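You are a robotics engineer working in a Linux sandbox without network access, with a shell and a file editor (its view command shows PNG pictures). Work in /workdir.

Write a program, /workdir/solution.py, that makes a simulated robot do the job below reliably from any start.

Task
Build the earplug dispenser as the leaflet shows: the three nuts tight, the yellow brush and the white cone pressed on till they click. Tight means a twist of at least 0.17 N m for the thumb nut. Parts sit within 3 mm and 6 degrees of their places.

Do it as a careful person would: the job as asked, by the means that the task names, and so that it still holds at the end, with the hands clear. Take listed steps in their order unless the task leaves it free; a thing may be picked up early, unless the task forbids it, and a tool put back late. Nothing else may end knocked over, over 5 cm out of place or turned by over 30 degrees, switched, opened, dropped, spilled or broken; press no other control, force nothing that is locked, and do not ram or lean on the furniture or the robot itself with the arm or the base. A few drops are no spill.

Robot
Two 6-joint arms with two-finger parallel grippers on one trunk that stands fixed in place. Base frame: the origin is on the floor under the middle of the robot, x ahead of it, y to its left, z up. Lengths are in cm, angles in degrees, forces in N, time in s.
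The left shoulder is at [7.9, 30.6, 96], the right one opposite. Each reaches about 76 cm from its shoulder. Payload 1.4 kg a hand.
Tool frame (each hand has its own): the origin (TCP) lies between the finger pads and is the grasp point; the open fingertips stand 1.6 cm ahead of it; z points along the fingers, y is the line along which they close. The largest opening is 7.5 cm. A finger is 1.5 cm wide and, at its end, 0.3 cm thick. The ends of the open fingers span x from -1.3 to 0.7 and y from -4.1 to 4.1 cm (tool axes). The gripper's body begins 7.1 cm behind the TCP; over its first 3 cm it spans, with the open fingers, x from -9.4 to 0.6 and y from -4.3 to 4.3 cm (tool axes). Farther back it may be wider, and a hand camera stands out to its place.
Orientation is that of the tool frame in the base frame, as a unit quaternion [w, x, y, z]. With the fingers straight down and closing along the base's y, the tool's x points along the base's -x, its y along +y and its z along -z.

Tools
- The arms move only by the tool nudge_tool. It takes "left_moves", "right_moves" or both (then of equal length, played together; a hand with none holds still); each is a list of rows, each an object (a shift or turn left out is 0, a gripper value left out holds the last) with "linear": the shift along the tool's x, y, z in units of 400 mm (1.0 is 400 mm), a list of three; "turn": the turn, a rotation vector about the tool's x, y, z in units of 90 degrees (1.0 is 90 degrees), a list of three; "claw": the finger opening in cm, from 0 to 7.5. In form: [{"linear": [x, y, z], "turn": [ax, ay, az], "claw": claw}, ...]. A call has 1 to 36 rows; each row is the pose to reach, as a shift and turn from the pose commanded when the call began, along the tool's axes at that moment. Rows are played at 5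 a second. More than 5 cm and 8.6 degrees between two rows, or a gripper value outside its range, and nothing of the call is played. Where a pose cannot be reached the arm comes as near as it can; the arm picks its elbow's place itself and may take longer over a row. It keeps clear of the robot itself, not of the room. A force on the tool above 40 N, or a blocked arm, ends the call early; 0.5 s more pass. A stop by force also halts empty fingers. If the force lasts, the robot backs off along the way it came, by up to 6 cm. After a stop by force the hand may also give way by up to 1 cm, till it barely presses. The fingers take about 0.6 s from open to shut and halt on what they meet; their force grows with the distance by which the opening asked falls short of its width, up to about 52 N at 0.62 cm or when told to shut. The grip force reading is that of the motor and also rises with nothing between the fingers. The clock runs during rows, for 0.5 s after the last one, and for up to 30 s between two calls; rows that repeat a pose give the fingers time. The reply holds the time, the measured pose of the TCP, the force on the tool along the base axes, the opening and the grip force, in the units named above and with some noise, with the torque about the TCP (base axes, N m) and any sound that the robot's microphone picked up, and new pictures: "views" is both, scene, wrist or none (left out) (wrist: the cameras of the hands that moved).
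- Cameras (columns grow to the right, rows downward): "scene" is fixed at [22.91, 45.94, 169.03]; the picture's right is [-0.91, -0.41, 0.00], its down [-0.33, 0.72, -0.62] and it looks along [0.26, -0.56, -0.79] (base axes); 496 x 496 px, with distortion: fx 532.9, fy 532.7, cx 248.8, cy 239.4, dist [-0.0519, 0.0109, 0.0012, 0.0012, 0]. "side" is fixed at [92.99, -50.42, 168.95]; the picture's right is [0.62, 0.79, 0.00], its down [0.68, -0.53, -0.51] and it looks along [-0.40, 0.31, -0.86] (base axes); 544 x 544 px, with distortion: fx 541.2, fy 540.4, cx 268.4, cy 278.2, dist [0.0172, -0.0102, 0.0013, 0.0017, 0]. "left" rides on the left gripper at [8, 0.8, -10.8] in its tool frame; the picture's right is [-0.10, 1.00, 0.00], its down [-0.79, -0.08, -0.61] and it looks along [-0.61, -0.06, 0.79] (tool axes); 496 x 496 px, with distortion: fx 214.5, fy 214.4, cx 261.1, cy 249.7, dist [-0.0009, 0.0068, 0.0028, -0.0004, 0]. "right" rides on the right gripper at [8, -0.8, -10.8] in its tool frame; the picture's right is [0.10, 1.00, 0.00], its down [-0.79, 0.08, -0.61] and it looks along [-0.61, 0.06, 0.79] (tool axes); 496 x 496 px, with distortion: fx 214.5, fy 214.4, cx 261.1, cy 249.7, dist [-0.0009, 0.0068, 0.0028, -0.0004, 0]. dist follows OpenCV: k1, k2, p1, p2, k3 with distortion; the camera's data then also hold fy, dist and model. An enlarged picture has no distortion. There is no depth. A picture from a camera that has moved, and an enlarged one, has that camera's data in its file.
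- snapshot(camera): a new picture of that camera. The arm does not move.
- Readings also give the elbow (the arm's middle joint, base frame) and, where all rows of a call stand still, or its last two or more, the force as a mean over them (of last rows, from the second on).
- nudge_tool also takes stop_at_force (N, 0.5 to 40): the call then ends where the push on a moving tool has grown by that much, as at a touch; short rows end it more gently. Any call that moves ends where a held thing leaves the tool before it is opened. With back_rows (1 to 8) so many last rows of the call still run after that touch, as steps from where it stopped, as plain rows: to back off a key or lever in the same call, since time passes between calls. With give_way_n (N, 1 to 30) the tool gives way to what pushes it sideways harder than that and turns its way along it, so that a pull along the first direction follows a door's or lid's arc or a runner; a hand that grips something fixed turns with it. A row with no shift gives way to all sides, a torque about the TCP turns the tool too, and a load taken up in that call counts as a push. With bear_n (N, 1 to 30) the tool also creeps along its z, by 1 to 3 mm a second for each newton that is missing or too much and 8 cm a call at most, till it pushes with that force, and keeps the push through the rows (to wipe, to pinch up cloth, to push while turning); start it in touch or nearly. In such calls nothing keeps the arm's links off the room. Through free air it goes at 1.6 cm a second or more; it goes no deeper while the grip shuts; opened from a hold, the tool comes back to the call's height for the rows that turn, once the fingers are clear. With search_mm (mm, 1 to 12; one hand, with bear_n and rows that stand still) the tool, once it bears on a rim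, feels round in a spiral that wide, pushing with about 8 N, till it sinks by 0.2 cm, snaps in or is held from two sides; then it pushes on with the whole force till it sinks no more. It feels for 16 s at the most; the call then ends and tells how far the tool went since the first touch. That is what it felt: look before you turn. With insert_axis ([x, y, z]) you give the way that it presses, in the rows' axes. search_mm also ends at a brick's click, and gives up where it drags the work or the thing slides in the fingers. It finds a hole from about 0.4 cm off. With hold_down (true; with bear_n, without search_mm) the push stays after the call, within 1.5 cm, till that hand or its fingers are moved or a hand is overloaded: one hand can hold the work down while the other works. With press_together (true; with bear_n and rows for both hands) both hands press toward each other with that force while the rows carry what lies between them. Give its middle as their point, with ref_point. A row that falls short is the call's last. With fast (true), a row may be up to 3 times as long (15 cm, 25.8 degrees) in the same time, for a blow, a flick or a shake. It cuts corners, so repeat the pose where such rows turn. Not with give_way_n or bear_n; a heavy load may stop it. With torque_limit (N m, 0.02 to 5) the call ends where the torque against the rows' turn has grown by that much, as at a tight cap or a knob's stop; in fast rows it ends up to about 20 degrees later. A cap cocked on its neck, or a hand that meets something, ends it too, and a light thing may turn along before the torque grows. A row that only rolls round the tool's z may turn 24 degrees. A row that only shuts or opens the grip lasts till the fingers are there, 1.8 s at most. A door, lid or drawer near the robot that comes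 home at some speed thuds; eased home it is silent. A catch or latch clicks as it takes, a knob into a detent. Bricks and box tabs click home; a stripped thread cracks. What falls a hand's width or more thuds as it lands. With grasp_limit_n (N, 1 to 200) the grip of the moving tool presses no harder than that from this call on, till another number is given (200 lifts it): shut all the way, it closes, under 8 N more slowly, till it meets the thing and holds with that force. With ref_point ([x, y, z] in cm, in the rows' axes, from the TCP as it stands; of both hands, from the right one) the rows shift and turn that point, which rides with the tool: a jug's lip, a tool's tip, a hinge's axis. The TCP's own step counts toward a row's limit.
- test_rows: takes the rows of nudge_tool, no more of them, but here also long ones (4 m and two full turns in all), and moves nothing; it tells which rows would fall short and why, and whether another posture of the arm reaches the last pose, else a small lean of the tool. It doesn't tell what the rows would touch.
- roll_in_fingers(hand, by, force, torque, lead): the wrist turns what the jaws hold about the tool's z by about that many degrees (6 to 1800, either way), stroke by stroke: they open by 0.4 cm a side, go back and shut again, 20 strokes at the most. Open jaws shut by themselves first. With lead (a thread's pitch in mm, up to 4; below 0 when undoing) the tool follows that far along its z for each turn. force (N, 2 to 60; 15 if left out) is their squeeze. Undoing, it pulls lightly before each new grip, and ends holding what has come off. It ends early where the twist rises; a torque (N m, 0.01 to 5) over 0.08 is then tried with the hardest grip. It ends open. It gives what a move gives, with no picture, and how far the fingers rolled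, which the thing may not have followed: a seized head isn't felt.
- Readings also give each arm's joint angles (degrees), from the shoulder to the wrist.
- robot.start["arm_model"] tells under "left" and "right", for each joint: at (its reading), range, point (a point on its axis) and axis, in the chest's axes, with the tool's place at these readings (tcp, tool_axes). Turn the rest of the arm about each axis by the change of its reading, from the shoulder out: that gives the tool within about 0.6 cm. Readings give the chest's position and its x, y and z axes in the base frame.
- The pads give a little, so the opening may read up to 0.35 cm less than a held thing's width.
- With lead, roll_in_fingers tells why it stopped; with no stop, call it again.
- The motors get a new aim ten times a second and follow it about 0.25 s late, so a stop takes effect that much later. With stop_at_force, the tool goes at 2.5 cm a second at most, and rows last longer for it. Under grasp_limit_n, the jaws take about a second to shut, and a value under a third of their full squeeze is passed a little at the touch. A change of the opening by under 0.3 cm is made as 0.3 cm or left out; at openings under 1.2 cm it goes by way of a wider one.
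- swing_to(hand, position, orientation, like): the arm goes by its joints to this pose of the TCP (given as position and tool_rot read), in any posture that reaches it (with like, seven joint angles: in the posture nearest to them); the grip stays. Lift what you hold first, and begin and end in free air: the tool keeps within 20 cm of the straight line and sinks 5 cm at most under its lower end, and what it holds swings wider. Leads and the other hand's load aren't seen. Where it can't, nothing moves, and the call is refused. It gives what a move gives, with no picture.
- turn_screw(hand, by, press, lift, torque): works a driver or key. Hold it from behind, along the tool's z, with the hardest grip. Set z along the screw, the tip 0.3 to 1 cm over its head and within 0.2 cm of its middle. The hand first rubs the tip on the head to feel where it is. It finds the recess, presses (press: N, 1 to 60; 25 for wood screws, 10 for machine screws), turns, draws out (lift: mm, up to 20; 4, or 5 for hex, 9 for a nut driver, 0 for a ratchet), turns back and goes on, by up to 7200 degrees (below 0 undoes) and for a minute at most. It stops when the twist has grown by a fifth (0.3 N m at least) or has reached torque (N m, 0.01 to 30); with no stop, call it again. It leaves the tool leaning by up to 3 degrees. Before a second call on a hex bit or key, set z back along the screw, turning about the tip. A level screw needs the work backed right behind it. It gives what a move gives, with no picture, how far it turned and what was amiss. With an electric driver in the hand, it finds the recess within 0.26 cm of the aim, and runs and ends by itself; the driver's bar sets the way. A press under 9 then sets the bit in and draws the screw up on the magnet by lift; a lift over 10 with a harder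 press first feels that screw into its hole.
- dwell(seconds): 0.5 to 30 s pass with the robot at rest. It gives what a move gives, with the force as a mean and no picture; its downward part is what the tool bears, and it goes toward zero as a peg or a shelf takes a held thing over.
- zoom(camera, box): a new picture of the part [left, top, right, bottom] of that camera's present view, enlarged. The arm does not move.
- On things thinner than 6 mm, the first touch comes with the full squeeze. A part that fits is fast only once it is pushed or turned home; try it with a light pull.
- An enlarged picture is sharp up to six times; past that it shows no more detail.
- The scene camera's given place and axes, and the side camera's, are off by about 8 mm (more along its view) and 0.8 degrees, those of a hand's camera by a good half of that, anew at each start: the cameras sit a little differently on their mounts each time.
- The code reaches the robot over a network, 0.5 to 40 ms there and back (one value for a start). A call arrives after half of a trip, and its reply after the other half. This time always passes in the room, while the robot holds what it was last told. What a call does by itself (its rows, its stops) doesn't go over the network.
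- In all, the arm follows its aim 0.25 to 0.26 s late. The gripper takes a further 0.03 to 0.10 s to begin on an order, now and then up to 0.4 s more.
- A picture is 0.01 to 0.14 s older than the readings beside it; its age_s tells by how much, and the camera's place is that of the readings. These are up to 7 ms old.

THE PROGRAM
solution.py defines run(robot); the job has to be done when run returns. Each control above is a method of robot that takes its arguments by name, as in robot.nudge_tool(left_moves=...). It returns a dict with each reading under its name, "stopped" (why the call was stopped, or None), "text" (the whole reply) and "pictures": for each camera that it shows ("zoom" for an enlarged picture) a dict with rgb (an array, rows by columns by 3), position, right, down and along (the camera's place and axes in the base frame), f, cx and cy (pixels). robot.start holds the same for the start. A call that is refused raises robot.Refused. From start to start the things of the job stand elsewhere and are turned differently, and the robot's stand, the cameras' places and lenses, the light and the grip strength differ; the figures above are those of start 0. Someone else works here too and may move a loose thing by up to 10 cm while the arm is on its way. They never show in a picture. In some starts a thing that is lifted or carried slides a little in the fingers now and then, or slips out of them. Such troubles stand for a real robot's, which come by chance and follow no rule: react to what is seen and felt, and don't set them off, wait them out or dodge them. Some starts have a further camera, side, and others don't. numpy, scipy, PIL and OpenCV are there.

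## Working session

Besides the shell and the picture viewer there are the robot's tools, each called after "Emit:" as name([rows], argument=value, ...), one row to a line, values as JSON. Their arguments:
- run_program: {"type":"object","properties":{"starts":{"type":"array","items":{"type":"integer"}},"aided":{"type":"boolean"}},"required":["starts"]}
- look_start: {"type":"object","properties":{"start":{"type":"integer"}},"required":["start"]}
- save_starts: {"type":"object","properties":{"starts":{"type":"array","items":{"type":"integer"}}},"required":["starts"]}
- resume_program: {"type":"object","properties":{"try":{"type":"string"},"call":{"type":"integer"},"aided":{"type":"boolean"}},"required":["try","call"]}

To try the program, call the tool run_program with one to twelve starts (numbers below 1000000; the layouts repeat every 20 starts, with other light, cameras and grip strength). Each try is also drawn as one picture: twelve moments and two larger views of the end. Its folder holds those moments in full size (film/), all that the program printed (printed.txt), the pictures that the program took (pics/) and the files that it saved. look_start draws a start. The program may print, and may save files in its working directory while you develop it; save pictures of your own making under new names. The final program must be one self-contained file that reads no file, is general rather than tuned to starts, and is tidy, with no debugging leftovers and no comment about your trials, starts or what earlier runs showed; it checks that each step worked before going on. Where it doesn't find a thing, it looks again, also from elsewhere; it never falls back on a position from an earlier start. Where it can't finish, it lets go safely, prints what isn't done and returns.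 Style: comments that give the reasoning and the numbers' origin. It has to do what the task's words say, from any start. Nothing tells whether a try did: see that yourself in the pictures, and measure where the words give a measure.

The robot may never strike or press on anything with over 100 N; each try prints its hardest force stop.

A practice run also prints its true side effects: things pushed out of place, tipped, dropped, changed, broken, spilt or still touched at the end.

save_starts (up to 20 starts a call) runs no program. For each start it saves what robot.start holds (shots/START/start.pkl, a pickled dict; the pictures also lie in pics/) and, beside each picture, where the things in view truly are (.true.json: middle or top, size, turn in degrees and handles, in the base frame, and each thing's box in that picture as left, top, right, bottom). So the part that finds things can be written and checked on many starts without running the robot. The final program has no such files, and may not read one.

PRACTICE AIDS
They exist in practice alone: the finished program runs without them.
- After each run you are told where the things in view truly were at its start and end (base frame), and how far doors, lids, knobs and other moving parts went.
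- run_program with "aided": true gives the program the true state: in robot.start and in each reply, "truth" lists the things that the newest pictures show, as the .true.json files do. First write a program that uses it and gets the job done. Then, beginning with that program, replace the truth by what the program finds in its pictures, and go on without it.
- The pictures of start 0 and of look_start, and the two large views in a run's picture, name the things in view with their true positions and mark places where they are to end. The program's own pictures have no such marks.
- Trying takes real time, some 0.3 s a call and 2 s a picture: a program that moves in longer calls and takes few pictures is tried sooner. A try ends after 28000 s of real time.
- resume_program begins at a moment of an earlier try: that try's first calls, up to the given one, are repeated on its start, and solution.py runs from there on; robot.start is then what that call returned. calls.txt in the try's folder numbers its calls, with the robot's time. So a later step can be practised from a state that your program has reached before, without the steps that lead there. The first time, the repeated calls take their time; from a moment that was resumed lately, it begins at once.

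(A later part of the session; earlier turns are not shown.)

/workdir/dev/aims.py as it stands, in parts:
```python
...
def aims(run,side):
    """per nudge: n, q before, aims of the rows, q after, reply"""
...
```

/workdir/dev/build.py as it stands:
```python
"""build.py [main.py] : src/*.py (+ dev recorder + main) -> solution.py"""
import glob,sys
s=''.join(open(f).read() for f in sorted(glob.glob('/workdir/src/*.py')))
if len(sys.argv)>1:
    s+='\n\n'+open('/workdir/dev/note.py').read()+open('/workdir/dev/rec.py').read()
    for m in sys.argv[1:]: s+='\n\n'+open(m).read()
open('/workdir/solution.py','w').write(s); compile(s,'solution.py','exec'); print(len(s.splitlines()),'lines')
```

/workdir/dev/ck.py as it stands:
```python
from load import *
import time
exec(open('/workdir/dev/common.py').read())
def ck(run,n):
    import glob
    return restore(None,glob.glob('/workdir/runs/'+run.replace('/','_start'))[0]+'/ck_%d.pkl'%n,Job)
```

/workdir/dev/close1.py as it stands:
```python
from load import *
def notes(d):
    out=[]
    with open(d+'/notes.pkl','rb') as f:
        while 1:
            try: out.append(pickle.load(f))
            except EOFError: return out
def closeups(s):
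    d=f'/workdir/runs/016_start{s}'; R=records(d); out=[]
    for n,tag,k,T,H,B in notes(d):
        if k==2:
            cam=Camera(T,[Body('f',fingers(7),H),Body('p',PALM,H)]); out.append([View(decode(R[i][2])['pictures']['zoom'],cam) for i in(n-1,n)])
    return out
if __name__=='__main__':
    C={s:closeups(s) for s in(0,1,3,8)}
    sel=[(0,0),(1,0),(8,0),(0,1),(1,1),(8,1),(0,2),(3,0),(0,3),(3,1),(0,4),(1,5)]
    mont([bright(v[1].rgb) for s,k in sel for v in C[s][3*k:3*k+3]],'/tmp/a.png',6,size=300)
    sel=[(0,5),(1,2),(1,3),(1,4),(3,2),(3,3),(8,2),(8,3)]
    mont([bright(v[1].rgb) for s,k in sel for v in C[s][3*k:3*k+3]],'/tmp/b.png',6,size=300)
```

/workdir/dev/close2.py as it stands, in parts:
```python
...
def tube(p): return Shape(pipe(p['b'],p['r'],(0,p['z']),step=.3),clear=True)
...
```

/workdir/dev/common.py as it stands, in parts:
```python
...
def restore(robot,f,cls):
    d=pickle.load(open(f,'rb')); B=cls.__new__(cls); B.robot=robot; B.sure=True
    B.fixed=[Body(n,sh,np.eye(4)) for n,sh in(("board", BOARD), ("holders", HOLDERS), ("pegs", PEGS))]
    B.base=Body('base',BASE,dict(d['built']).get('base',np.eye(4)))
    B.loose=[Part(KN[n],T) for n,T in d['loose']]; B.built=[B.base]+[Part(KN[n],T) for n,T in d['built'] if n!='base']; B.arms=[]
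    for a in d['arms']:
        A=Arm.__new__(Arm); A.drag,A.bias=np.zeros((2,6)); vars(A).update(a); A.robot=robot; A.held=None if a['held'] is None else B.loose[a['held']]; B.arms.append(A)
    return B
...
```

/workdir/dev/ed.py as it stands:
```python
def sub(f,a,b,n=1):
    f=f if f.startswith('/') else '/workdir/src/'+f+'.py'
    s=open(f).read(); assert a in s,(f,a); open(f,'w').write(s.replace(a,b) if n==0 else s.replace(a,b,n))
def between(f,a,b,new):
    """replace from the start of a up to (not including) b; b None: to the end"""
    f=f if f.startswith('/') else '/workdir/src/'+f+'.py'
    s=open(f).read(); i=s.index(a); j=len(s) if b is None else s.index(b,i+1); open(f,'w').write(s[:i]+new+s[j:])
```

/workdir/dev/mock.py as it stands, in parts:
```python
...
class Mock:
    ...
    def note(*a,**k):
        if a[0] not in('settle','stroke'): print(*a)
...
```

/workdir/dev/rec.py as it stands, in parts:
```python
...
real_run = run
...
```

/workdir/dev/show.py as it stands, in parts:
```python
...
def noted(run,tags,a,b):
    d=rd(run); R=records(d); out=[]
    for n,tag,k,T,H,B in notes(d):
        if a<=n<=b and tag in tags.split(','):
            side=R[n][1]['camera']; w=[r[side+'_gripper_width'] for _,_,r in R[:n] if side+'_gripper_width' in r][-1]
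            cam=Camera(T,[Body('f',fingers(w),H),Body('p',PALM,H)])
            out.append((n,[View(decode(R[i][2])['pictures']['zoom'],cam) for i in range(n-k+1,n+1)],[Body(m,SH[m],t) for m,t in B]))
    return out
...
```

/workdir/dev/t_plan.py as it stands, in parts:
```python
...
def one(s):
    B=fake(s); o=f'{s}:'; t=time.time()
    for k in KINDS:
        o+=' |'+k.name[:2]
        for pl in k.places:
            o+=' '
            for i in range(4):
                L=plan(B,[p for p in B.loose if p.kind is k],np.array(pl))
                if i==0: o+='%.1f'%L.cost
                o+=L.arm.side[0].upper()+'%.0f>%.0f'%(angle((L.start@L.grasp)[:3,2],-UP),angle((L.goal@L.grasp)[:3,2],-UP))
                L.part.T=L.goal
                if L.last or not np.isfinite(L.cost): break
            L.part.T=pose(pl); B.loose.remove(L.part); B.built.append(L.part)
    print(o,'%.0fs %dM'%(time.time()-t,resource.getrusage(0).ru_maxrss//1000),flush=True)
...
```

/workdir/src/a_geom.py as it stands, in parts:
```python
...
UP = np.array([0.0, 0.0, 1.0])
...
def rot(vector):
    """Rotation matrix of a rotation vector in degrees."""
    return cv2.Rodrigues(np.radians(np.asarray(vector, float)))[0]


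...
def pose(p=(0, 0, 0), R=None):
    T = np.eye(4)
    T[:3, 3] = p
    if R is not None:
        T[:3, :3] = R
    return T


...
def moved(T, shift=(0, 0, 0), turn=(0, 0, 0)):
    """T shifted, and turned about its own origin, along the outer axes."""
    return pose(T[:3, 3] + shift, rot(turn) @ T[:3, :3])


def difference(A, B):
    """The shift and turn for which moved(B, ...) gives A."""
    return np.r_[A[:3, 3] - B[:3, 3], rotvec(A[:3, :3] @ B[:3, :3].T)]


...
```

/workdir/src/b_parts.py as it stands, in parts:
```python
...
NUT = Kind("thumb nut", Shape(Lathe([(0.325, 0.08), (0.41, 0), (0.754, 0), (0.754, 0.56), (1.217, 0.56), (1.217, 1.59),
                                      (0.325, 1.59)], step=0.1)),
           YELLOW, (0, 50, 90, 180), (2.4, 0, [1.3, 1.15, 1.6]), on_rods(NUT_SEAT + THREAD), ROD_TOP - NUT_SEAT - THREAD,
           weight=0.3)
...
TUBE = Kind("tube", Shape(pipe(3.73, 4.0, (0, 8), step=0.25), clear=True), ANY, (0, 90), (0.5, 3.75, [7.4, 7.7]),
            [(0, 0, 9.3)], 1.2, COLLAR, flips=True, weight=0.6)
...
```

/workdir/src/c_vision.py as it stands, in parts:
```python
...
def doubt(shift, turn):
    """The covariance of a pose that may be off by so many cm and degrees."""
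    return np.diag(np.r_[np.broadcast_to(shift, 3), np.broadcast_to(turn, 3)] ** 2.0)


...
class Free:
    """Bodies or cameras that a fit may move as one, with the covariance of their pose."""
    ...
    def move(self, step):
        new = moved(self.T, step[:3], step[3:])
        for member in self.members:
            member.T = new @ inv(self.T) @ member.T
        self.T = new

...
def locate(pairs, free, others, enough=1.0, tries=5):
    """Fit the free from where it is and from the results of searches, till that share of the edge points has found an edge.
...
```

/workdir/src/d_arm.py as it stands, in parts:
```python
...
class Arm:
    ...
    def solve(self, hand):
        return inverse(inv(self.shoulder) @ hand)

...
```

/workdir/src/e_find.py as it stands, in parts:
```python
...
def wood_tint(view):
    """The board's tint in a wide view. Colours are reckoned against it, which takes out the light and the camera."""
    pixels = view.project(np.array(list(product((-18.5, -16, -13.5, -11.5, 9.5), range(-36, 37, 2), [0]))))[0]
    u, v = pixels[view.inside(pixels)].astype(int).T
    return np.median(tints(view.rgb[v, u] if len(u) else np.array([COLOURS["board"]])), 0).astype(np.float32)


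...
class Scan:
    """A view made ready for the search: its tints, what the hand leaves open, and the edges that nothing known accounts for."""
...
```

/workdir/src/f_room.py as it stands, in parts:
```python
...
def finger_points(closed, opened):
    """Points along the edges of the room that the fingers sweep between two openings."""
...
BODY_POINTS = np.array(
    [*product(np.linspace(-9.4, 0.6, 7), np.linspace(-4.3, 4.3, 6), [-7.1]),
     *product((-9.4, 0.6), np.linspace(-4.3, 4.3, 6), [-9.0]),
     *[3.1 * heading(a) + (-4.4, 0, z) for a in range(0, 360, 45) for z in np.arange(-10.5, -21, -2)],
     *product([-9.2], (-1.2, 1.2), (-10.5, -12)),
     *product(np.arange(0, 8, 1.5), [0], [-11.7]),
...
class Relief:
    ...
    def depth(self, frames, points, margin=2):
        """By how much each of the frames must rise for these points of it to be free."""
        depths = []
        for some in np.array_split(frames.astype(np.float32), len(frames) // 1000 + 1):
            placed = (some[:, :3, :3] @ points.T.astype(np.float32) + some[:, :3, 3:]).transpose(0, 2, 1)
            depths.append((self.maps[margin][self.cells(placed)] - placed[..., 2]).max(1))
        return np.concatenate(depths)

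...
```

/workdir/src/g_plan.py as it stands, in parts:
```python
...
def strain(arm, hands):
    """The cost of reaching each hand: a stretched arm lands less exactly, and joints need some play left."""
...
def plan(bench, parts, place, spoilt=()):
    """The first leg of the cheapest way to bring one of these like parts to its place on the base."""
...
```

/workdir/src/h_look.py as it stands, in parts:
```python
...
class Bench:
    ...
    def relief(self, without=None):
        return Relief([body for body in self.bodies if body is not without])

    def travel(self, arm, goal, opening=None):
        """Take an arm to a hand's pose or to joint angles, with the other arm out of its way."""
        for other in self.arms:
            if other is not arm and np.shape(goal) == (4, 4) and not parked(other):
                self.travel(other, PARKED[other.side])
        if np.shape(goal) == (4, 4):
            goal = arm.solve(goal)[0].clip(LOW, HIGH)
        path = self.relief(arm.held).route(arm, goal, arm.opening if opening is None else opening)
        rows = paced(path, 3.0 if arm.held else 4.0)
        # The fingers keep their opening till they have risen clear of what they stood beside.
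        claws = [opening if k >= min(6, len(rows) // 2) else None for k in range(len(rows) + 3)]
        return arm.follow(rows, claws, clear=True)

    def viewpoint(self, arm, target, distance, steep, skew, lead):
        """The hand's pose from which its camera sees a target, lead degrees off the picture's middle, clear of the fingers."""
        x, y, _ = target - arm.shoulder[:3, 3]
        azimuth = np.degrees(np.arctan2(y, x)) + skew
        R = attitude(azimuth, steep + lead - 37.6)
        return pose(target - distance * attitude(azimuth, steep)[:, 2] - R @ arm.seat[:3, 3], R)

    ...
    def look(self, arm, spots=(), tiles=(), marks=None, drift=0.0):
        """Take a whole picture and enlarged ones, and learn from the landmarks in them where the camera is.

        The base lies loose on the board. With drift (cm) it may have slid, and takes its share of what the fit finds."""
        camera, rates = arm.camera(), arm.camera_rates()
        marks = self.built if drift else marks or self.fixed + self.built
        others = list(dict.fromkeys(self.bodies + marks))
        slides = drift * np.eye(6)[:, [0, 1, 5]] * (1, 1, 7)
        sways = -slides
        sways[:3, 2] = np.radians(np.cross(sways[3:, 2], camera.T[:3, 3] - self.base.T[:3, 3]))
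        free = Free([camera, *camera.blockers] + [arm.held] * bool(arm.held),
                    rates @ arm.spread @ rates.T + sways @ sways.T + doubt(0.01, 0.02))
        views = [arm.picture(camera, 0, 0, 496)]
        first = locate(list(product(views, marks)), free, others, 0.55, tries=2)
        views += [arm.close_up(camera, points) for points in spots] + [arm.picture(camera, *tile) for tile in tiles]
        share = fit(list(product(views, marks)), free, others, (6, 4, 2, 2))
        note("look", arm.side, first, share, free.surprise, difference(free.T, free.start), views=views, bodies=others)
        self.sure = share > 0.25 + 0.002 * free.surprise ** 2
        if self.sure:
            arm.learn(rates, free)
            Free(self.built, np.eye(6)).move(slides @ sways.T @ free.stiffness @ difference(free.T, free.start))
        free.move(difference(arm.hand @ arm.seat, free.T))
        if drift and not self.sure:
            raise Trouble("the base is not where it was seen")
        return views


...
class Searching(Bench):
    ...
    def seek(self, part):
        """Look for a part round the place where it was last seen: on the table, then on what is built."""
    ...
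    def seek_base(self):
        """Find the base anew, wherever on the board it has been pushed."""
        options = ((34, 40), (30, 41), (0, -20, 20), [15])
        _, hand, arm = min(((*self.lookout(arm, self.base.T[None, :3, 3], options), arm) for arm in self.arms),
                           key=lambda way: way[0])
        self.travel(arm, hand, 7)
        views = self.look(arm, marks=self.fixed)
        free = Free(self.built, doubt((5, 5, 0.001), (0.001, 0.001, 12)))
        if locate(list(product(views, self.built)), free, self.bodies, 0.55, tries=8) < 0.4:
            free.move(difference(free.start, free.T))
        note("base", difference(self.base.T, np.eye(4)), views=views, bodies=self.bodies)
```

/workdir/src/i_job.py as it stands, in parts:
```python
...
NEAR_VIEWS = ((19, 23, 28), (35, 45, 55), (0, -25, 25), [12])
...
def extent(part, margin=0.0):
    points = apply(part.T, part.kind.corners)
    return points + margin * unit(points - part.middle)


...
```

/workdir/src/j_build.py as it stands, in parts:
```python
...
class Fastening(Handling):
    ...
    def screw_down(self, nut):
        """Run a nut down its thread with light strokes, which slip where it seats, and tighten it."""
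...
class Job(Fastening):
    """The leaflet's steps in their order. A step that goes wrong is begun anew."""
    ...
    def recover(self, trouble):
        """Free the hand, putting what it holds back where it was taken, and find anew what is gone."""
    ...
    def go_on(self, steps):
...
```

```bash
cd /workdir/dev && cat > s_.py <<'E'
from ed import *
between('h_look','        views = self.look(arm, marks=self.fixed)\n','        note("base"','''        views = self.look(arm, marks=self.fixed)
        results = [(0.4, self.base.T)]
        for x, y, yaw in product(range(-9, 10, 3), range(-9, 10, 3), (-20, 0, 20)):
            self.place_base(moved(results[0][1], (x, y, 0), UP * yaw))
            free = Free(self.built, doubt((1.2, 1.2, 0.001), (0.001, 0.001, 8)))
            results.append((locate(list(product(views, self.built)), free, self.built, tries=1), self.base.T))
        self.place_base(max(results, key=lambda result: result[0])[1])
''')
sub('h_look','''    def travel(self, arm''','''    def place_base(self, T):
        """Take the base, and with it all that is built, to stand at T."""
        Free(self.built, np.eye(6)).move(difference(T, self.base.T))

    def travel(self, arm''')
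sub('h_look','''            Free(self.built, np.eye(6)).move(slides @ sways.T @ free.stiffness @ difference(free.T, free.start))
''','''            slid = slides @ sways.T @ free.stiffness @ difference(free.T, free.start)
            self.place_base(moved(self.base.T, slid[:3], slid[3:]))
''')
E
python s_.py; cat > s_.py <<'E'
from ck import *
from show import noted
B=ck('026/120',83)
N=noted('026/120','look',20,60)
B.travel=lambda *a:None
for n,V,_ in N[1:3]:
  B.look=lambda *a,**k:V[:1]
  for sh,yaw in(((-7,6,0),10),((2,-9,0),-25),((-9,0,0),0)):
    B.base.T=pose(sh,rot(UP*yaw)); t=time.time()
    B.seek_base(); print(round(time.time()-t,1))
E
timeout 300 python s_.py; sed -i "s/o+=L.arm.side\[0\].upper()+'%.0f>%.0f'%(angle((L.start@L.grasp)\[:3,2\],-UP),angle((L.goal@L.grasp)\[:3,2\],-UP))/o+=L.arm.side[0].upper()+'>'.join('%.0f'%angle((T@L.grasp)[:3,2],-UP)+('(%.1f)'%b if b>-1.8 else '') for T in(L.start,L.goal) for b in[L.arm.solve(T@L.grasp)[1]])/" t_plan.py
```

```text
0 base [-0.04 -0.01 -0. -0. 0. 0.32]
8.8
0 base [-0.04 -0.01 -0. -0. 0. 0.3 ]
9.0
0 base [-0.05 -0.01 -0. -0. 0. 0.31]
8.9
0 base [-0.03 0.02 -0. -0. 0. 0.1 ]
8.8
0 base [-0.03 0.02 -0. -0. 0. 0.1 ]
8.9
0 base [-0.03 0.02 -0. -0. 0. 0.09]
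8.6
```

```bash
cd /workdir/dev && timeout 570 python t_plan.py > /tmp/plan.txt 2>&1; python - <<'E'
import re
for l in open('/tmp/plan.txt'):
    o=l.split(':')[0]+':'
    for seg in l.split('|')[1:]:
        w=seg.split()
        for x in w[1:]:
            m=re.match(r'([\d.]+|inf)[RL]',x)
            if m and (float(m[1])>7.9 or '(' in x): o+=' '+w[0]+x
    print(o)
E
```

```text
1: th3.5R51(-1.2)>52 br14.4L71>20R44>44
2: th3.2R50(-1.4)>50
0: lo9.5L55(-1.4)>54R40>40
3: sh3.7R53(-1.5)>50 co5.9R52(-1.4)>50
5:
4:
6:
7: br13.0R53(-1.4)>54
9:
8:
10:
11: lo2.7R60(-1.4)>60 br17.4R4>2R58>32R44>44
13: th3.7R53(-1.4)>56
12: br11.1R50>52
14: sh3.6R54(-1.5)>52
16:
15: sh4.3R54(-1.2)>52 br15.7R8>10R62>28R48>48 tu2.7R65(-1.5)>72
18:
17:
19:
```

```bash
cd /workdir/dev && cat > s_.py <<'E'
from ck import *
from show import noted
B=ck('026/120',819)
N=noted('026/120','look',776,818)
nut=[p for p in B.built[1:] if p.kind is NUT][1]; B.built.remove(nut); B.loose.append(nut)
V=N[0][1]
B.around=lambda *a:[Scan(V[0],20,wood_tint(V[0]),B.bodies)]
t=time.time(); B.seek(nut); print([(p.name,p.middle) for p in B.loose],time.time()-t)
E
timeout 300 python s_.py; cd /workdir; cat > dev/main.py <<'E'
SCREW=True
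_sd=Job.screw_down
def _screw(s,nut):
    for k in range(2):
        try: return _sd(s,nut)
        except Trouble as t:
            note('TROUBLE screw',t); s.recover(t)
            if 'not get tight' in str(t): break
    raise SystemError('screw')
Job.screw_down=_screw
def main(robot):
    real_run(robot)
E
python dev/build.py dev/common.py dev/main.py
```

```text
[('card', array([-16. ,   5.5,   2.1])), ('brush', array([-12.49, -13.71,   1.22])), ('cone', array([-13.94, -42.77,   0.27])), ('lid', array([ -5.96, -32.54,   1.49])), ('tube', array([  5.01, -40.24,   3.63]))] 0.8606414794921875
2255 lines
```

Emit:
run_program(starts=[143,146,151,152])

```text
start 143: the program ran to its end; ended at 2312 s after 1171 calls; force stops 0; side effects: none; picture: runs/028_start143/film.png
truly, at the start (base frame, cm): catch cup middle [46.5, -2.0, 76.4], turned -90.0 degrees; long sleeve middle [46.2, 24.9, 76.2], turned -94.0 degrees; long sleeve middle [63.9, 22.7, 76.2], turned 31.0 degrees; long sleeve middle [48.0, -15.3, 77.3], turned -32.0 degrees; axle plate middle [62.6, 2.0, 77.1], turned -90.0 degrees; glide ring middle [54.0, 15.5, 76.2], turned -90.0 degrees; dosing wheel middle [65.0, 15.0, 77.5], turned -90.0 degrees; short sleeve middle [74.4, -35.3, 75.5], turned 21.0 degrees; short sleeve middle [43.1, -25.0, 76.6], turned 132.0 degrees; short sleeve middle [50.5, -40.5, 76.6], turned -90.0 degrees; collar plate middle [62.6, -35.5, 76.0], turned -90.0 degrees; hopper tube middle [70.8, -55.8, 78.6], turned -6.0 degrees; hopper lid middle [43.6, -57.0, 76.2], turned -116.0 degrees; sign card middle [45.0, -11.5, 77.2], turned -90.0 degrees; thumb nut middle [47.0, -29.3, 75.9], turned 59.0 degrees; thumb nut middle [39.1, -19.5, 75.2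], turned 85.0 degrees
truly, at the end (base frame, cm): catch cup middle [58.8, -17.2, 77.2], turned -111.0 degrees; long sleeve middle [59.1, -11.1, 78.1], turned -128.0 degrees; long sleeve middle [59.2, -23.4, 78.1], turned -26.0 degrees; long sleeve middle [68.0, -17.3, 78.1], turned -37.0 degrees; axle plate middle [63.0, -17.3, 82.3], turned -90.0 degrees; glide ring middle [61.4, -17.2, 81.2], turned -119.0 degrees; dosing wheel middle [61.4, -17.3, 83.9], turned -89.0 degrees; short sleeve middle [59.2, -23.5, 82.4], turned 56.0 degrees; short sleeve middle [68.0, -17.3, 82.4], turned 140.0 degrees; short sleeve middle [59.2, -11.1, 82.4], turned -54.0 degrees; collar plate middle [63.0, -17.2, 84.7], turned -90.0 degrees; hopper tube middle [61.5, -17.2, 88.4], turned 15.0 degrees; hopper lid middle [61.5, -17.2, 93.1], turned -63.0 degrees; sign card middle [53.1, -11.8, 78.0], turned -90.0 degrees; thumb nut middle [59.2, -11.1, 85.2], turned 11.0 degrees; thumb nut middle [59.2, -23.5, 85.2], turned -30.0 degrees
 real 6159 {'zoom': (370, 492), 'swing_to': (2, 2), 'nudge_tool': (799, 5268)}

start 146: the program ran to its end; ended at 1752 s after 909 calls; force stops 0; side effects: none; picture: runs/028_start146/film.png
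truly, at the start (base frame, cm): catch cup middle [31.5, -12.0, 76.4], turned -90.0 degrees; long sleeve middle [28.5, 15.0, 76.2], turned -92.0 degrees; long sleeve middle [40.8, 12.0, 76.2], turned -136.0 degrees; long sleeve middle [32.1, 16.6, 76.2], turned -86.0 degrees; axle plate middle [47.6, -8.0, 77.1], turned -90.0 degrees; glide ring middle [39.0, 5.5, 76.2], turned -90.0 degrees; dosing wheel middle [50.0, 5.0, 77.5], turned -90.0 degrees; short sleeve middle [24.7, -45.4, 74.8], turned 97.0 degrees; short sleeve middle [59.2, -34.6, 75.5], turned 23.0 degrees; short sleeve middle [35.5, -50.5, 76.6], turned -90.0 degrees; collar plate middle [47.6, -45.5, 76.0], turned -90.0 degrees; hopper tube middle [51.9, -64.1, 79.1], turned -66.0 degrees; hopper lid middle [40.0, -59.5, 76.6], turned -90.0 degrees; sign card middle [30.0, -21.5, 77.2], turned -90.0 degrees; thumb nut middle [25.5, -40.8, 75.1], turned -155.0 degrees; thumb nut middle [31.5, -43.0, 75.9], turned 135.0 degrees
truly, at the end (base frame, cm): catch cup middle [43.4, -27.0, 77.2], turned -131.0 degrees; long sleeve middle [43.9, -33.1, 78.1], turned -167.0 degrees; long sleeve middle [43.9, -20.8, 78.1], turned -173.0 degrees; long sleeve middle [52.7, -26.9, 78.1], turned -143.0 degrees; axle plate middle [47.6, -27.0, 82.3], turned -90.0 degrees; glide ring middle [45.9, -27.0, 81.2], turned -130.0 degrees; dosing wheel middle [45.9, -27.0, 83.9], turned -90.0 degrees; short sleeve middle [43.8, -33.2, 82.4], turned 165.0 degrees; short sleeve middle [43.8, -20.8, 82.4], turned 26.0 degrees; short sleeve middle [52.6, -27.0, 82.4], turned -51.0 degrees; collar plate middle [47.6, -27.0, 84.7], turned -90.0 degrees; hopper tube middle [46.0, -27.0, 88.4], turned -25.0 degrees; hopper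 lid middle [46.0, -27.0, 93.1], turned -44.0 degrees; sign card middle [37.8, -21.5, 78.0], turned -90.0 degrees; thumb nut middle [43.9, -33.2, 85.2], turned 63.0 degrees; thumb nut middle [43.9, -20.8, 85.2], turned 107.0 degrees
 real 4583 {'zoom': (328, 430), 'swing_to': (2, 2), 'nudge_tool': (579, 3802)}

start 151: the program ran to its end; ended at 2377 s after 1146 calls; force stops 0; side effects: none; picture: runs/028_start151/film.png
truly, at the start (base frame, cm): catch cup middle [46.5, 3.0, 76.4], turned -90.0 degrees; long sleeve middle [47.1, 28.3, 76.2], turned 22.0 degrees; long sleeve middle [47.5, -13.2, 77.3], turned -90.0 degrees; long sleeve middle [39.3, 10.8, 76.2], turned 177.0 degrees; axle plate middle [62.6, 7.0, 77.1], turned -90.0 degrees; glide ring middle [54.0, 20.5, 76.2], turned -90.0 degrees; dosing wheel middle [65.0, 20.0, 77.5], turned -90.0 degrees; short sleeve middle [46.2, -18.7, 76.6], turned -126.0 degrees; short sleeve middle [73.1, -34.9, 75.5], turned 25.0 degrees; short sleeve middle [50.5, -35.5, 76.6], turned -90.0 degrees; collar plate middle [62.6, -30.5, 76.0], turned -90.0 degrees; hopper tube middle [75.4, -46.3, 78.5], turned -73.0 degrees; hopper lid middle [48.3, -53.6, 76.0], turned -32.0 degrees; sign card middle [45.0, -6.5, 77.2], turned -90.0 degrees; thumb nut middle [44.5, -23.5, 75.9], turned -59.0 degrees; thumb nut middle [40.5, -34.5, 75.1], turned 96.0 degrees
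truly, at the end (base frame, cm): catch cup middle [58.5, -12.2, 77.2], turned -110.0 degrees; long sleeve middle [59.2, -18.4, 78.1], turned 13.0 degrees; long sleeve middle [59.0, -6.0, 78.1], turned -79.0 degrees; long sleeve middle [67.8, -12.1, 78.1], turned 140.0 degrees; axle plate middle [62.9, -12.2, 82.3], turned -90.0 degrees; glide ring middle [61.4, -12.2, 81.2], turned -107.0 degrees; dosing wheel middle [61.3, -12.2, 83.9], turned -89.0 degrees; short sleeve middle [67.9, -12.1, 82.4], turned -125.0 degrees; short sleeve middle [59.2, -18.4, 82.4], turned 23.0 degrees; short sleeve middle [59.1, -6.0, 82.4], turned -58.0 degrees; collar plate middle [62.9, -12.2, 84.7], turned -89.0 degrees; hopper tube middle [61.3, -12.2, 88.4], turned -29.0 degrees; hopper lid middle [61.3, -12.2, 93.1], turned 17.0 degrees; sign card middle [52.9, -6.7, 78.0], turned -90.0 degrees; thumb nut middle [67.9, -12.1, 85.2], turned -78.0 degrees; thumb nut middle [59.2, -18.4, 85.2], turned 96.0 degrees
 real 6657 {'zoom': (368, 475), 'swing_to': (2, 2), 'nudge_tool': (776, 5691)}

start 152: the program ran to its end; ended at 2432 s after 1179 calls; force stops 1, the hardest at 43 N; side effects: none; picture: runs/028_start152/film.png
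truly, at the start (base frame, cm): catch cup middle [46.5, 3.0, 76.4], turned -90.0 degrees; long sleeve middle [47.3, 28.5, 76.2], turned 116.0 degrees; long sleeve middle [52.7, 29.3, 76.2], turned -65.0 degrees; long sleeve middle [43.3, 19.1, 77.3], turned 56.0 degrees; axle plate middle [62.6, 7.0, 77.1], turned -90.0 degrees; glide ring middle [54.0, 20.5, 76.2], turned -90.0 degrees; dosing wheel middle [65.0, 20.0, 77.5], turned -90.0 degrees; short sleeve middle [44.1, -20.4, 76.6], turned -129.0 degrees; short sleeve middle [44.4, -31.2, 76.6], turned -45.0 degrees; short sleeve middle [50.5, -35.5, 76.6], turned -90.0 degrees; collar plate middle [62.6, -30.5, 76.0], turned -90.0 degrees; hopper tube middle [75.2, -46.0, 78.6], turned -90.0 degrees; hopper lid middle [55.3, -52.0, 76.2], turned 99.0 degrees; sign card middle [45.0, -6.5, 77.2], turned -90.0 degrees; thumb nut middle [43.8, -13.6, 75.9], turned -85.0 degrees; thumb nut middle [40.5, -35.5, 75.2], turned 83.0 degrees
truly, at the end (base frame, cm): catch cup middle [58.6, -12.2, 77.2], turned -105.0 degrees; long sleeve middle [59.1, -6.1, 78.1], turned 73.0 degrees; long sleeve middle [58.9, -18.5, 78.1], turned -120.0 degrees; long sleeve middle [67.8, -12.4, 78.1], turned 19.0 degrees; axle plate middle [62.9, -12.3, 82.3], turned -91.0 degrees; dosing wheel middle [61.2, -12.3, 83.9], turned -92.0 degrees; short sleeve middle [67.9, -12.3, 82.4], turned -129.0 degrees; short sleeve middle [59.0, -18.5, 82.4], turned -33.0 degrees; short sleeve middle [59.1, -6.1, 82.4], turned -58.0 degrees; collar plate middle [62.8, -12.4, 84.7], turned -90.0 degrees; hopper tube middle [75.3, -46.0, 78.6], turned -90.0 degrees; hopper lid middle [55.3, -52.3, 76.2], turned 99.0 degrees; sign card middle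 [53.0, -6.7, 78.0], turned -90.0 degrees; thumb nut middle [59.1, -6.1, 85.2], turned -99.0 degrees; thumb nut middle [59.0, -18.5, 85.2], turned 142.0 degrees; thumb nut middle [67.9, -12.4, 85.2], turned -94.0 degrees
 real 6596 {'zoom': (346, 461), 'swing_to': (4, 7), 'nudge_tool': (829, 5664)}
```

```bash
cd /workdir; rm -rf runs/*/pics; for f in runs/028_start*/log.txt; do echo $f; grep -E "TROUBLE|STOP|Error|Stopped|Not done|is built|tighten" $f | cut -c1-220; done
```

```text
runs/028_start143/log.txt
708 tighten 80 [ 0. 0. -0.01 0. -0.01 0.01] 2.24
718 tighten 61 [0.03 0.05 0.18 0.22 0.26 0.29 0.36] 2.26
827 tighten 110 [ 0.04 0.04 0.04 -0.01 0.08 0.1 0.1 0.14 0.21 0.24] 2.26
835 tighten 19 [0.47 0.52] 2.24
975 tighten 19 [0.28 0.34] 2.24
1024 TROUBLE the cone can't be reached
1025 TROUBLE the cone can't be reached
The dispenser is built.
runs/028_start146/log.txt
544 tighten 164 [ 0.02 0.02 0.03 0.03 -0.02 -0.01 0.02 0.06 0.06 0.1 0.15 0.23 0.25 0.31 0.37] 2.27
629 tighten 23 [0.26 0.3 0.38] 2.24
718 tighten 19 [0.3 0.34] 2.27
The dispenser is built.
runs/028_start151/log.txt
651 tighten 27 [0.22 0.25 0.33 0.38] 2.27
780 tighten 95 [ 0.03 -0.03 -0.03 0.02 0.01 0.06 0.05] 2.27
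790 tighten 27 [0.25 0.27 0.32 0.34] 2.23
895 tighten 23 [0.25 0.32 0.34] 2.23
923 TROUBLE the brush can't be reached
The dispenser is built.
runs/028_start152/log.txt
81 TROUBLE the cup is not where it was seen
717 tighten 85 [-0.01 0.01 -0.01 -0.01 0.04 0.02] 2.23
730 tighten 58 [0.04 0.09 0.19 0.22 0.3 0.31 0.33 0.41] 2.23
845 tighten 90 [ 0. 0. -0.05 -0.02 -0.01 0.05] 2.23
855 tighten 31 [0.09 0.23 0.26 0.34] 2.23
964 tighten 27 [0.25 0.27 0.31 0.39] 2.23
1038 STOP ['stops so far: 1, the hardest at 43 N', 'stopped in row 34 (right hand): the force on the tool passed its limit at 43 N (the readings are from after the stop); the commanded pose is now the measured one']
1039 TROUBLE stopped in row 34 (right hand): the force on the tool passed its limit at 43 N (the readings are from after the stop); the commanded pose is now the measured one
1168 TROUBLE the right arm fell short
1169 STOP ['right hand out of reach, approached as far as the arm can: row 4 (row 4: the arm is stretched; short by 0.8 cm and 0.0 degrees)', 'stops so far: 1, the hardest at 43 N']
1170 TROUBLE the right arm fell short
1171 TROUBLE the right arm fell short
1172 TROUBLE the right arm fell short
1173 TROUBLE the right arm fell short
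1174 TROUBLE the right arm fell short
1175 TROUBLE the right arm fell short
1176 TROUBLE the right arm fell short
1177 TROUBLE the right arm fell short
1178 TROUBLE the right arm fell short
1179 TROUBLE the right arm fell short
Stopped: the right arm fell short.
Not done: tube, lid.
```

```bash
cd /workdir
grep -A22 "LEG tube" runs/028_start152/log.txt | cut -c1-170; cd dev; python show.py 028/152 right 1158 1173 | cut -c1-170
```

```text
1163 LEG tube right 2.11 True 2302.70
1167 look right 0.59 0.60 5.64 [-0.21 0.03 0.11 0.22 0.64 0.19]
1167 refit tube 0.60 [ 13.57 -34.18 -0.54] 9.81
1168 TROUBLE the right arm fell short
1169 STOP ['right hand out of reach, approached as far as the arm can: row 4 (row 4: the arm is stretched; short by 0.8 cm and 0.0 degrees)', 'stops so far: 1, the hardes
1170 TROUBLE the right arm fell short
1171 TROUBLE the right arm fell short
1172 TROUBLE the right arm fell short
1173 TROUBLE the right arm fell short
1174 TROUBLE the right arm fell short
1175 TROUBLE the right arm fell short
1176 TROUBLE the right arm fell short
1177 TROUBLE the right arm fell short
1178 TROUBLE the right arm fell short
1179 TROUBLE the right arm fell short
Stopped: the right arm fell short.
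Not done: tube, lid.
1159 nudge 0 [-29.2  -14.21  14.37  72.8    0.9    2.2 ] [26.18, -40.78, 103.27] [-0.2, 0.4, -0.7] 3.49 
1160 nudge 0 [0. 0. 0. 0. 0. 0.] [26.18, -40.78, 103.27] [0.1, -0.5, -0.3] 3.49 
1161 nudge 0 [-0.   -0.01 -0.01  0.    0.    0.  ] [26.18, -40.78, 103.28] [0.3, -0.3, 0.2] 3.49 
1164 nudge 0 [ 0.    0.03 -0.05 -0.    0.    0.  ] [26.2, -40.79, 103.28] [0.3, -0.5, -0.6] 3.49 
1165 nudge 21 [ 15.67  88.07 -83.23   3.32   0.38  -0.4 ] [56.35, -41.59, 82.78] [4.9, -0.7, -1.7] 3.49 
1168 nudge 22 [ -1.23  14.63 -21.28 -46.51 -11.     4.1 ] [74.77, -50.56, 88.36] [-4.5, 0.9, -1.8] 3.49 
1169 nudge 11 [ 0.17 -8.94 13.57 -4.65 -0.1  -0.  ] [74.88, -50.4, 90.48] [1.6, -0.3, -1.4] 3.49 
1170 swing 0 [-0.09  1.08 -2.41  1.    0.02  0.01] [74.9, -50.51, 90.67] [-0.6, -0.1, 0.4] 3.49 
1171 nudge 11 [ 0.33 -0.24 -7.15  8.24 -0.22  0.19] [73.89, -49.88, 93.62] [-5.6, 1.5, -3.1] 3.49 
1172 nudge 11 [ 0.06 -4.9  -0.2   5.   -0.18  0.1 ] [72.65, -49.52, 97.94] [3.5, -0.2, 2.2] 3.49 
1173 nudge 11 [ 0.08 -4.29 -0.22  4.89 -0.11  0.3 ] [71.16, -49.06, 101.49] [4.9, -0.9, 2.2] 3.49 
```

View /workdir/runs/028_start152/film.png

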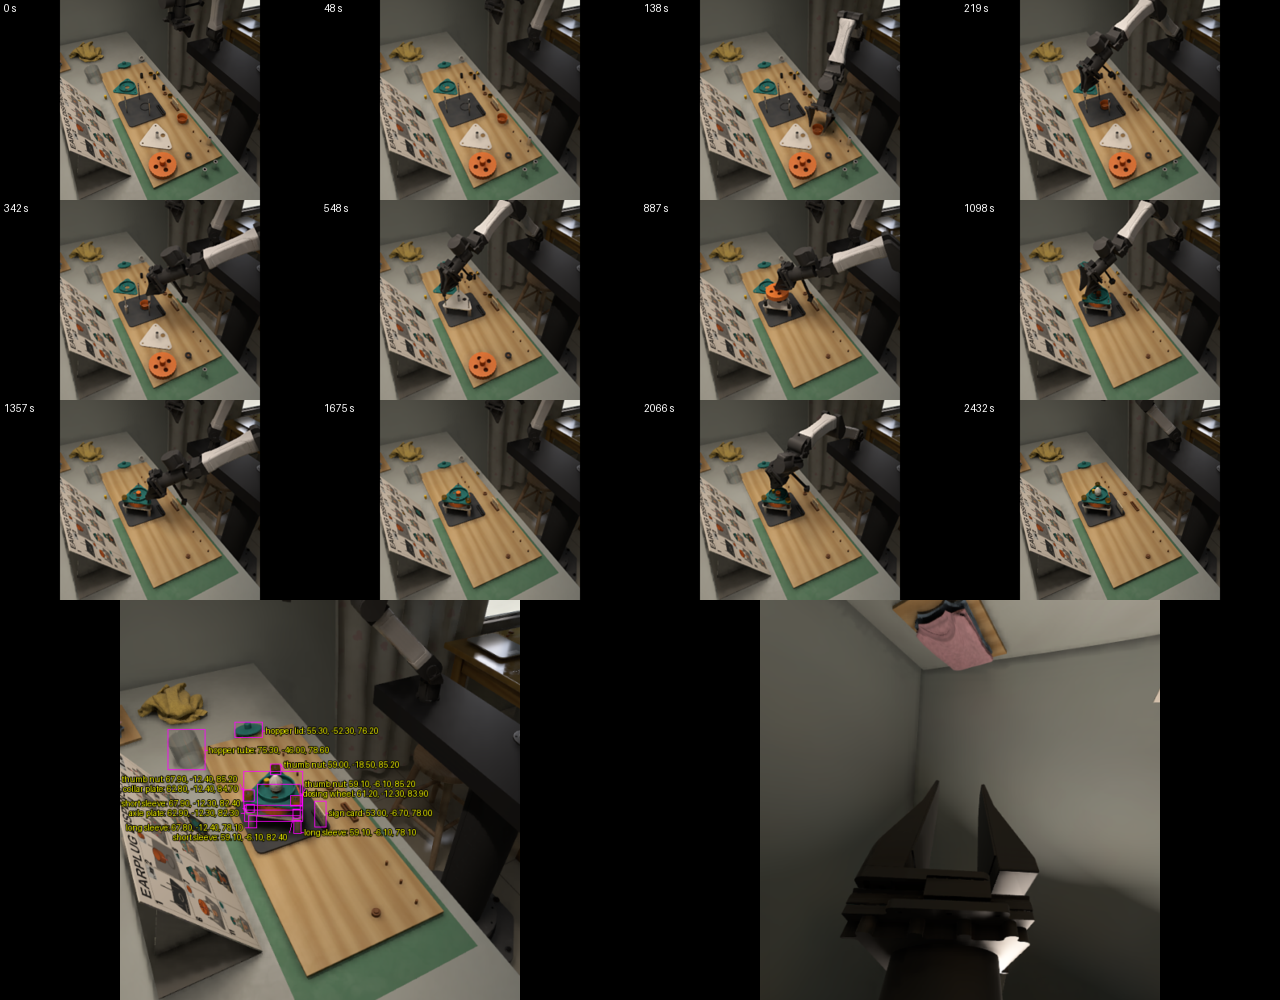

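```bash
cd /workdir/dev; cat aims.py; python aims.py 028/152 right 1164 1168 | cut -c1-200 | tail -30; cat > s_.py <<'E'
from ck import *
B=ck('028/152',1163); A=B.arms[0]; print(A.state.reshape(6,6))
p=[p for p in B.loose if p.kind is TUBE][0]; print(p.middle)
pts=extent(p)
for o in product(*NEAR_VIEWS):
    h=B.viewpoint(A,pts.mean(0),*o); print(o,A.solve(h),strain(A,h),B.relief().depth(h[None], np.r_[finger_points(0, 7.5), BODY_POINTS])) if o[2]==0 else 0
E
python s_.py
```

```text
from ck import *
from show import rd
def aims(run,side):
    """per nudge: n, q before, aims of the rows, q after, reply"""
    R=records(rd(run)); A=Arm.__new__(Arm); A.side=side; q=A.motor_angles(R[0][2]); T=forward(q); out=[]
    for i,(n,k,r) in enumerate(R):
        if n=='swing_to' and k['hand']==side:
            w,x,y,z=k['orientation']; T=pose(k['position']-SHOULDERS[side],Rotation.from_quat([x,y,z,w]).as_matrix()); q=A.motor_angles(r)
        if side+'_moves' in k:
            Ts=np.array([T@pose(40*np.array(m['linear']),rot(90*np.array(m['turn']))) for m in k[side+'_moves']]); T=Ts[-1]; q1=A.motor_angles(r)
            out.append((i,q,inverse(Ts)[0],q1,r)); q=q1
    return out
if __name__=='__main__':
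    for i,q,a,q1,r in aims(sys.argv[1],sys.argv[2]):
        if int(sys.argv[3])<=i<=int(sys.argv[4]): print(i,len(a),'lead',(a[-2]-q)[:5],'moved',(q1-q)[:5],'lag',(a[-2]-q1)[:5],'rest',(a[-1]-q1)[:5],'fr',friction(q)[1:4],droop(q)[1:4])
1165 21 lead [ 15.65  84.87 -78.37  -1.2    0.11] moved [ 15.91  87.79 -83.94   3.4    0.22] lag [-0.26 -2.93  5.57 -4.6  -0.1 ] rest [-0.26 -5.13  5.57 -3.56 -0.1 ] fr [1.07 1.1  1.14] [0.09 0.19 0.0
1168 22 lead [ -2.08  -4.92  25.26 -74.9  -11.84] moved [ -1.23  14.63 -21.28 -46.51 -11.  ] lag [ -0.85 -19.55  46.54 -28.4   -0.84] rest [ -0.   -21.74  44.84 -26.86   0.6 ] fr [2.34 1.1  1.08] [0.3
[[ 1.25 -0.5  -0.23  0.07 -0.91  0.48]
 [-0.14  0.28 -0.53  1.9  -1.42 -2.05]
 [ 0.09  0.83  0.1  -0.04 -0.15 -0.37]
 [ 0.    0.04  0.09  0.24  0.72  0.  ]
 [ 0.01  0.    0.   -0.04  0.03  0.  ]
 [-0.   -0.   -0.    0.01  0.01  0.  ]]
[ 14.26 -34.04   3.45]
(19, 35, 0, 12) (array([-13.88,  73.33, -63.39,  71.53,  -0.28,  -0.05]), np.float64(17.897481026900536)) inf [-0.14]
(19, 45, 0, 12) (array([-13.88,  72.92, -63.39,  61.93,  -0.27,  -0.1 ]), np.float64(12.5559290841068)) inf [0.24]
(19, 55, 0, 12) (array([-13.89,  73.36, -63.39,  51.5 ,  -0.25,  -0.15]), np.float64(7.213463093135516)) inf [0.7]
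(23, 35, 0, 12) (array([-13.87,  70.23, -63.39,  74.63,  -0.29,  -0.03]), np.float64(16.386143386012563)) inf [-3.34]
(23, 45, 0, 12) (array([-13.87,  69.82, -63.39,  65.04,  -0.28,  -0.08]), np.float64(10.448356456064836)) inf [-2.96]
(23, 55, 0, 12) (array([-13.88,  70.39, -63.39,  54.47,  -0.25,  -0.14]), np.float64(4.521325566986725)) inf [-6.15]
(28, 35, 0, 12) (array([-13.85,  66.17, -63.39,  78.69,  -0.29,  -0.01]), np.float64(14.789464279058734)) inf [-9.44]
(28, 45, 0, 12) (array([-13.85,  65.65, -63.39,  69.21,  -0.28,  -0.07]), np.float64(8.088208866503251)) inf [-13.57]
(28, 55, 0, 12) (array([-13.86,  66.27, -63.39,  58.59,  -0.26,  -0.12]), np.float64(1.3902665553230733)) inf [-12.52]
```

```bash
cd /workdir; awk '$1>=1020 && $1<=1065' runs/028_start143/log.txt | grep -v look | cut -c1-150; echo; awk '$1>=899 && $1<=990' runs/028_start151/log.txt | grep -vE "look|sink|settle" | cut -c1-150; echo; awk '($1>=76 && $1<=96)||($1>=1015 && $1<=1060)' runs/028_start152/log.txt | cut -c1-150
```

```text
1021 confirm brush 0.60 [ 0.03 -0.06 -0.03 0.14 -0.27 0. ]
1021 SAVED real 5610
1021 LEG cone right 13.07 True 2038.00
1024 refit cone 0.52 [ 14.48 -26.09 -1.08] 0.00
1024 TROUBLE the cone can't be reached
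1025 LEG cone right inf True 2048.30
1025 TROUBLE the cone can't be reached
1032 found cone 0.44 [ 13.09 -25.9 0.49] 0.85
1032 LEG cone right 12.98 True 2059.40
1035 refit cone 0.40 [ 13.03 -25.78 -1.09] 0.01
1038 refit cone 0.51 [ 13.13 -25.85 -1.18] 0.03
1043 settle 4 0.16
1045 settle 1 0.97
1046 took cone right 2.98 53.40 [ 0.13 -0.03 0.13 -0.14 -0.33 0.01]
1050 held cone 0.59 0.50 0.39 [-0.22 -0.07 0.24] [-8.04 -1.1 8.85]
1058 settle 7 1.47
1060 held cone 0.50 0.57 0.33 [-0.19 -0.08 0.19] [-8.69 -1.23 9.46]
1061 settle 1 0.45
1061 sink [0.09 0.02 0.51] [0.3, 0.0, 1.4]
1062 sink [-0. -0.01 -0.21] [1.0, 0.2, -0.3]
1063 sink [-0.09 -0.01 -0.88] [-2.9, -1.4, 0.6]
1065 held cone 0.46 0.61 0.33 [-0.2 -0.08 0.19] [-9.86 -1.51 8.55]
1065 engaged [ 0.05 0.03 -0.75]

900 nut 0.71 9.29 [ 0.33 -0.08 0. 0. 0. 0.78]
900 SAVED real 5561
900 LEG brush right 16.28 False 1874.00
903 refit brush 0.64 [-21.85 -19.43 -0.48] 90.00
906 refit brush 0.62 [-21.89 -19.39 -0.47] 89.99
912 took brush right 1.19 52.40 [-0.05 -0.03 0.03 0.34 0.19 0.74]
916 held brush 0.59 0.55 -0.00 [-0. 0.01 -0. ] [ 0.02 -0.99 -0.44]
917 down 0.48 [-0.19 0.04 0.48 0.13 0.16 0.23] [-0.2, 0.1, -0.3]
918 down 0.00 [-0.16 0.03 -0. 0.18 0.28 0.22] [1.8, -0.2, 0.6]
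920 LEG brush right 11.64 False 1942.00
923 refit brush 0.67 [-17.24 -35.02 0.57] 89.76
923 TROUBLE the brush can't be reached
924 LEG brush right 16.62 False 1952.10
927 refit brush 0.66 [-17.23 -35.04 0.57] 90.07
930 refit brush 0.67 [-17.27 -35.04 0.59] 90.95
935 took brush right 1.17 52.70 [-0.08 0.09 -0.08 -0.03 0.25 0.15]
939 held brush 0.58 0.53 -0.02 [-0.02 0.01 -0.02] [ 0.03 -0.4 -0.31]
941 down 0.80 [ 0.05 -0.08 0.8 -0.21 -0.37 0.06] [0.1, -0.4, 0.4]
942 down -0.05 [-0.19 0.03 -0.05 0.08 -0.06 -0.03] [-2.3, 0.2, 1.2]
944 LEG brush right 11.69 False 2016.60
947 refit brush 0.66 [-17.14 -16.88 0.64] 89.98
950 refit brush 0.57 [-17.18 -16.84 0.65] 90.02
954 took brush right 1.17 52.30 [-0.02 -0.01 -0.02 -0.31 -0.02 0.83]
958 held brush 0.63 0.55 0.02 [0.01 0.02 0.01] [ 0.11 -1.33 -0.28]
959 down 0.44 [-0.1 -0.11 0.44 -0.3 -0.08 0.01] [-0.2, 0.7, -0.6]
960 down 0.18 [ 0.01 0.1 0.18 0.41 -0.6 0.33] [0.9, -0.1, -0.3]
961 down 0.17 [ 0.08 0.07 0.17 0.41 -0.64 0.21] [-0.1, -0.1, 0.5]
964 LEG brush right 6.79 True 2063.40
967 refit brush 0.73 [-16.87 14.09 -0.04] 0.01
970 refit brush 0.66 [-16.85 14.13 -0.04] 0.02
973 took brush right 1.15 52.10 [-0. 0.09 0.06 0.16 -0.08 -0.25]
977 held brush 0.71 0.66 0.02 [-0.06 0.01 -0.02] [ 0.14 -0.03 -0.15]
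983 held brush 0.64 0.59 -0.02 [-0.05 0.01 -0.03] [ 0.13 0.41 -0.13]
989 held brush 0.56 0.53 -0.00 [-0.05 0.01 -0.03] [ 0.08 0.05 -0.08]
989 engaged [-0.01 -0.02 -0.48]
990 press 14 [ 1.59 -2.52 8.83] [2.9, 2.3, 5.0] []

78 look right 0.70 0.71 3.56 [-0.13 -0.21 0.06 -0.11 0.02 -0.54]
78 closer tube 0.33 [ 14.15 -33.99 3.57] 0.40 [ 14.26 -34.04 3.45] 9.54
78 found tube 0.40 [ 14.26 -34.04 3.45] 9.54
78 SAVED real 359
78 LEG cup right 0.00 True 105.30
81 look right 0.61 0.61 1.91 [-0.07 0.01 0.06 -0.05 -0.01 0.26]
81 refit cup 0.11 [-12.88 16.25 0.36] 10.78
81 TROUBLE the cup is not where it was seen
85 look right 0.64 0.68 2.38 [-0.01 0.06 -0.09 -0.21 -0.05 -0.01]
88 look right 0.68 0.71 2.86 [ 0.11 -0.13 0.01 0.05 -0.01 -0. ]
88 found cup 0.44 [-9.49 19.65 1.36] 0.82
88 LEG cup right 0.51 True 123.80
91 look right 0.67 0.67 1.92 [-0.07 -0.03 0.01 -0.07 0.08 0.22]
91 refit cup 0.60 [-9.38 19.67 -0. ] 0.08
94 look right 0.55 0.54 4.59 [ 0.13 -0.14 -0.16 -0.03 0.2 -0.16]
94 refit cup 0.55 [-9.41 19.68 -0.03] 0.07
95 settle 0 0.70
1016 look right 0.52 0.52 3.56 [-0.09 0.12 -0.15 0.08 0.21 0.19]
1016 confirm brush 0.43 [-0.05 -0.09 0.06 0.53 -0.87 -0. ]
1016 SAVED real 5828
1016 LEG cone right 11.89 False 2064.90
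1019 look right 0.56 0.56 1.78 [-0.05 -0.08 0.02 -0.07 -0.02 -0.11]
1019 refit cone 0.54 [-17.96 -41.39 1.18] 124.93
1022 look right 0.62 0.62 3.21 [-0.06 -0.11 0.04 -0.31 -0.41 -0.06]
1022 refit cone 0.62 [-18.03 -41.43 1.17] 124.88
1023 settle 0 0.90
1031 settle 7 1.34
1032 took cone right 2.88 57.10 [0.06 0.13 0.07 0.77 0.51 0.47]
1037 look right 0.08 0.07 0.46 [-0.01 -0.03 -0.02 -0.09 0.03 -0. ]
1037 held cone 0.00 0.03 -0.09 [-0.67 0.01 -0.67] [-0.17 45.24 0.01]
1038 STOP ['stops so far: 1, the hardest at 43 N', 'stopped in row 34 (right hand): the force on the tool passed its limit at 43 N (the readings are f
1039 TROUBLE stopped in row 34 (right hand): the force on the tool passed its limit at 43 N (the readings are from after the stop); the commanded pose
1043 look right 0.58 0.58 0.80 [ 0.04 0.02 0.01 0. -0.07 0.02]
1043 held cone 0.59 0.31 0.16 [-0.19 0. 0.01] [-0.2 0.03 0.06]
1045 settle 0 0.74
1045 down 0.69 [ 0.16 -0.03 0.7 0.28 0.29 -0.09] [-0.9, -0.2, 0.2]
1046 down -0.04 [ 0.03 0.27 -0.02 0.81 0.62 -0. ] [2.9, -5.5, 0.9]
1048 LEG cone right 7.74 False 2149.10
1051 look right 0.54 0.56 1.27 [-0.03 -0.03 0.02 0.05 -0.04 0.05]
1051 refit cone 0.57 [-17.79 -41.22 1.01] 124.38
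1054 look right 0.67 0.67 0.89 [ 0.03 0.01 0.02 -0.04 -0.1 0.04]
1054 refit cone 0.58 [-17.91 -41.22 0.98] 124.25
1055 settle 0 0.55
1057 settle 1 0.87
1058 took cone right 2.90 56.80 [ 0.07 0.03 0.06 0.56 0.41 -1.05]
```

```bash
cd /workdir/dev; cat > s_.py <<'E'
from aims import *
for s in(143,146,151,152):
  for side in('right','left'):
    print(s,side,[(i,round(a[:,2].min()),round(q1[2])) for i,q,a,q1,r in aims('028/%d'%s,side) if a[:,2].min()<-54])
E
python s_.py
```

```text
143 right [(398, -61, -59), (401, -61, -47), (1022, -63, -62), (1025, -63, -63), (1026, -63, -61), (1027, -60, -32), (1033, -63, -61), (1036, -63, -50), (1048, -60, -4), (1107, -63, -64), (1110, -63, -43), (1118, -56, 17)]
143 left [(8, -63, -63), (9, -63, -62), (11, -63, -62), (13, -63, -63), (15, -63, 15), (48, -63, -68), (56, -63, -9)]
146 right []
146 left [(8, -57, -56), (9, -56, -57), (11, -56, -56), (13, -56, -56), (15, -55, 15)]
151 right [(205, -63, -65), (208, -63, -46), (1081, -63, -62), (1084, -63, -43)]
151 left [(8, -63, -63), (9, -63, -63), (11, -63, -65), (13, -63, -63), (15, -63, 14)]
152 right [(1014, -55, -52), (1017, -57, -8), (1034, -55, 28), (1165, -63, -69), (1168, -63, -90), (1169, -63, -77), (1171, -63, -86), (1172, -63, -86), (1173, -63, -87), (1174, -63, -88), (1175, -63, -88), (1176, -63, -87), (1177, -63, -88), (1178, -63, -87), (1179, -63, -88)]
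152 left [(8, -63, -63), (9, -63, -64), (11, -63, -62), (13, -63, -62), (15, -61, 15)]
```

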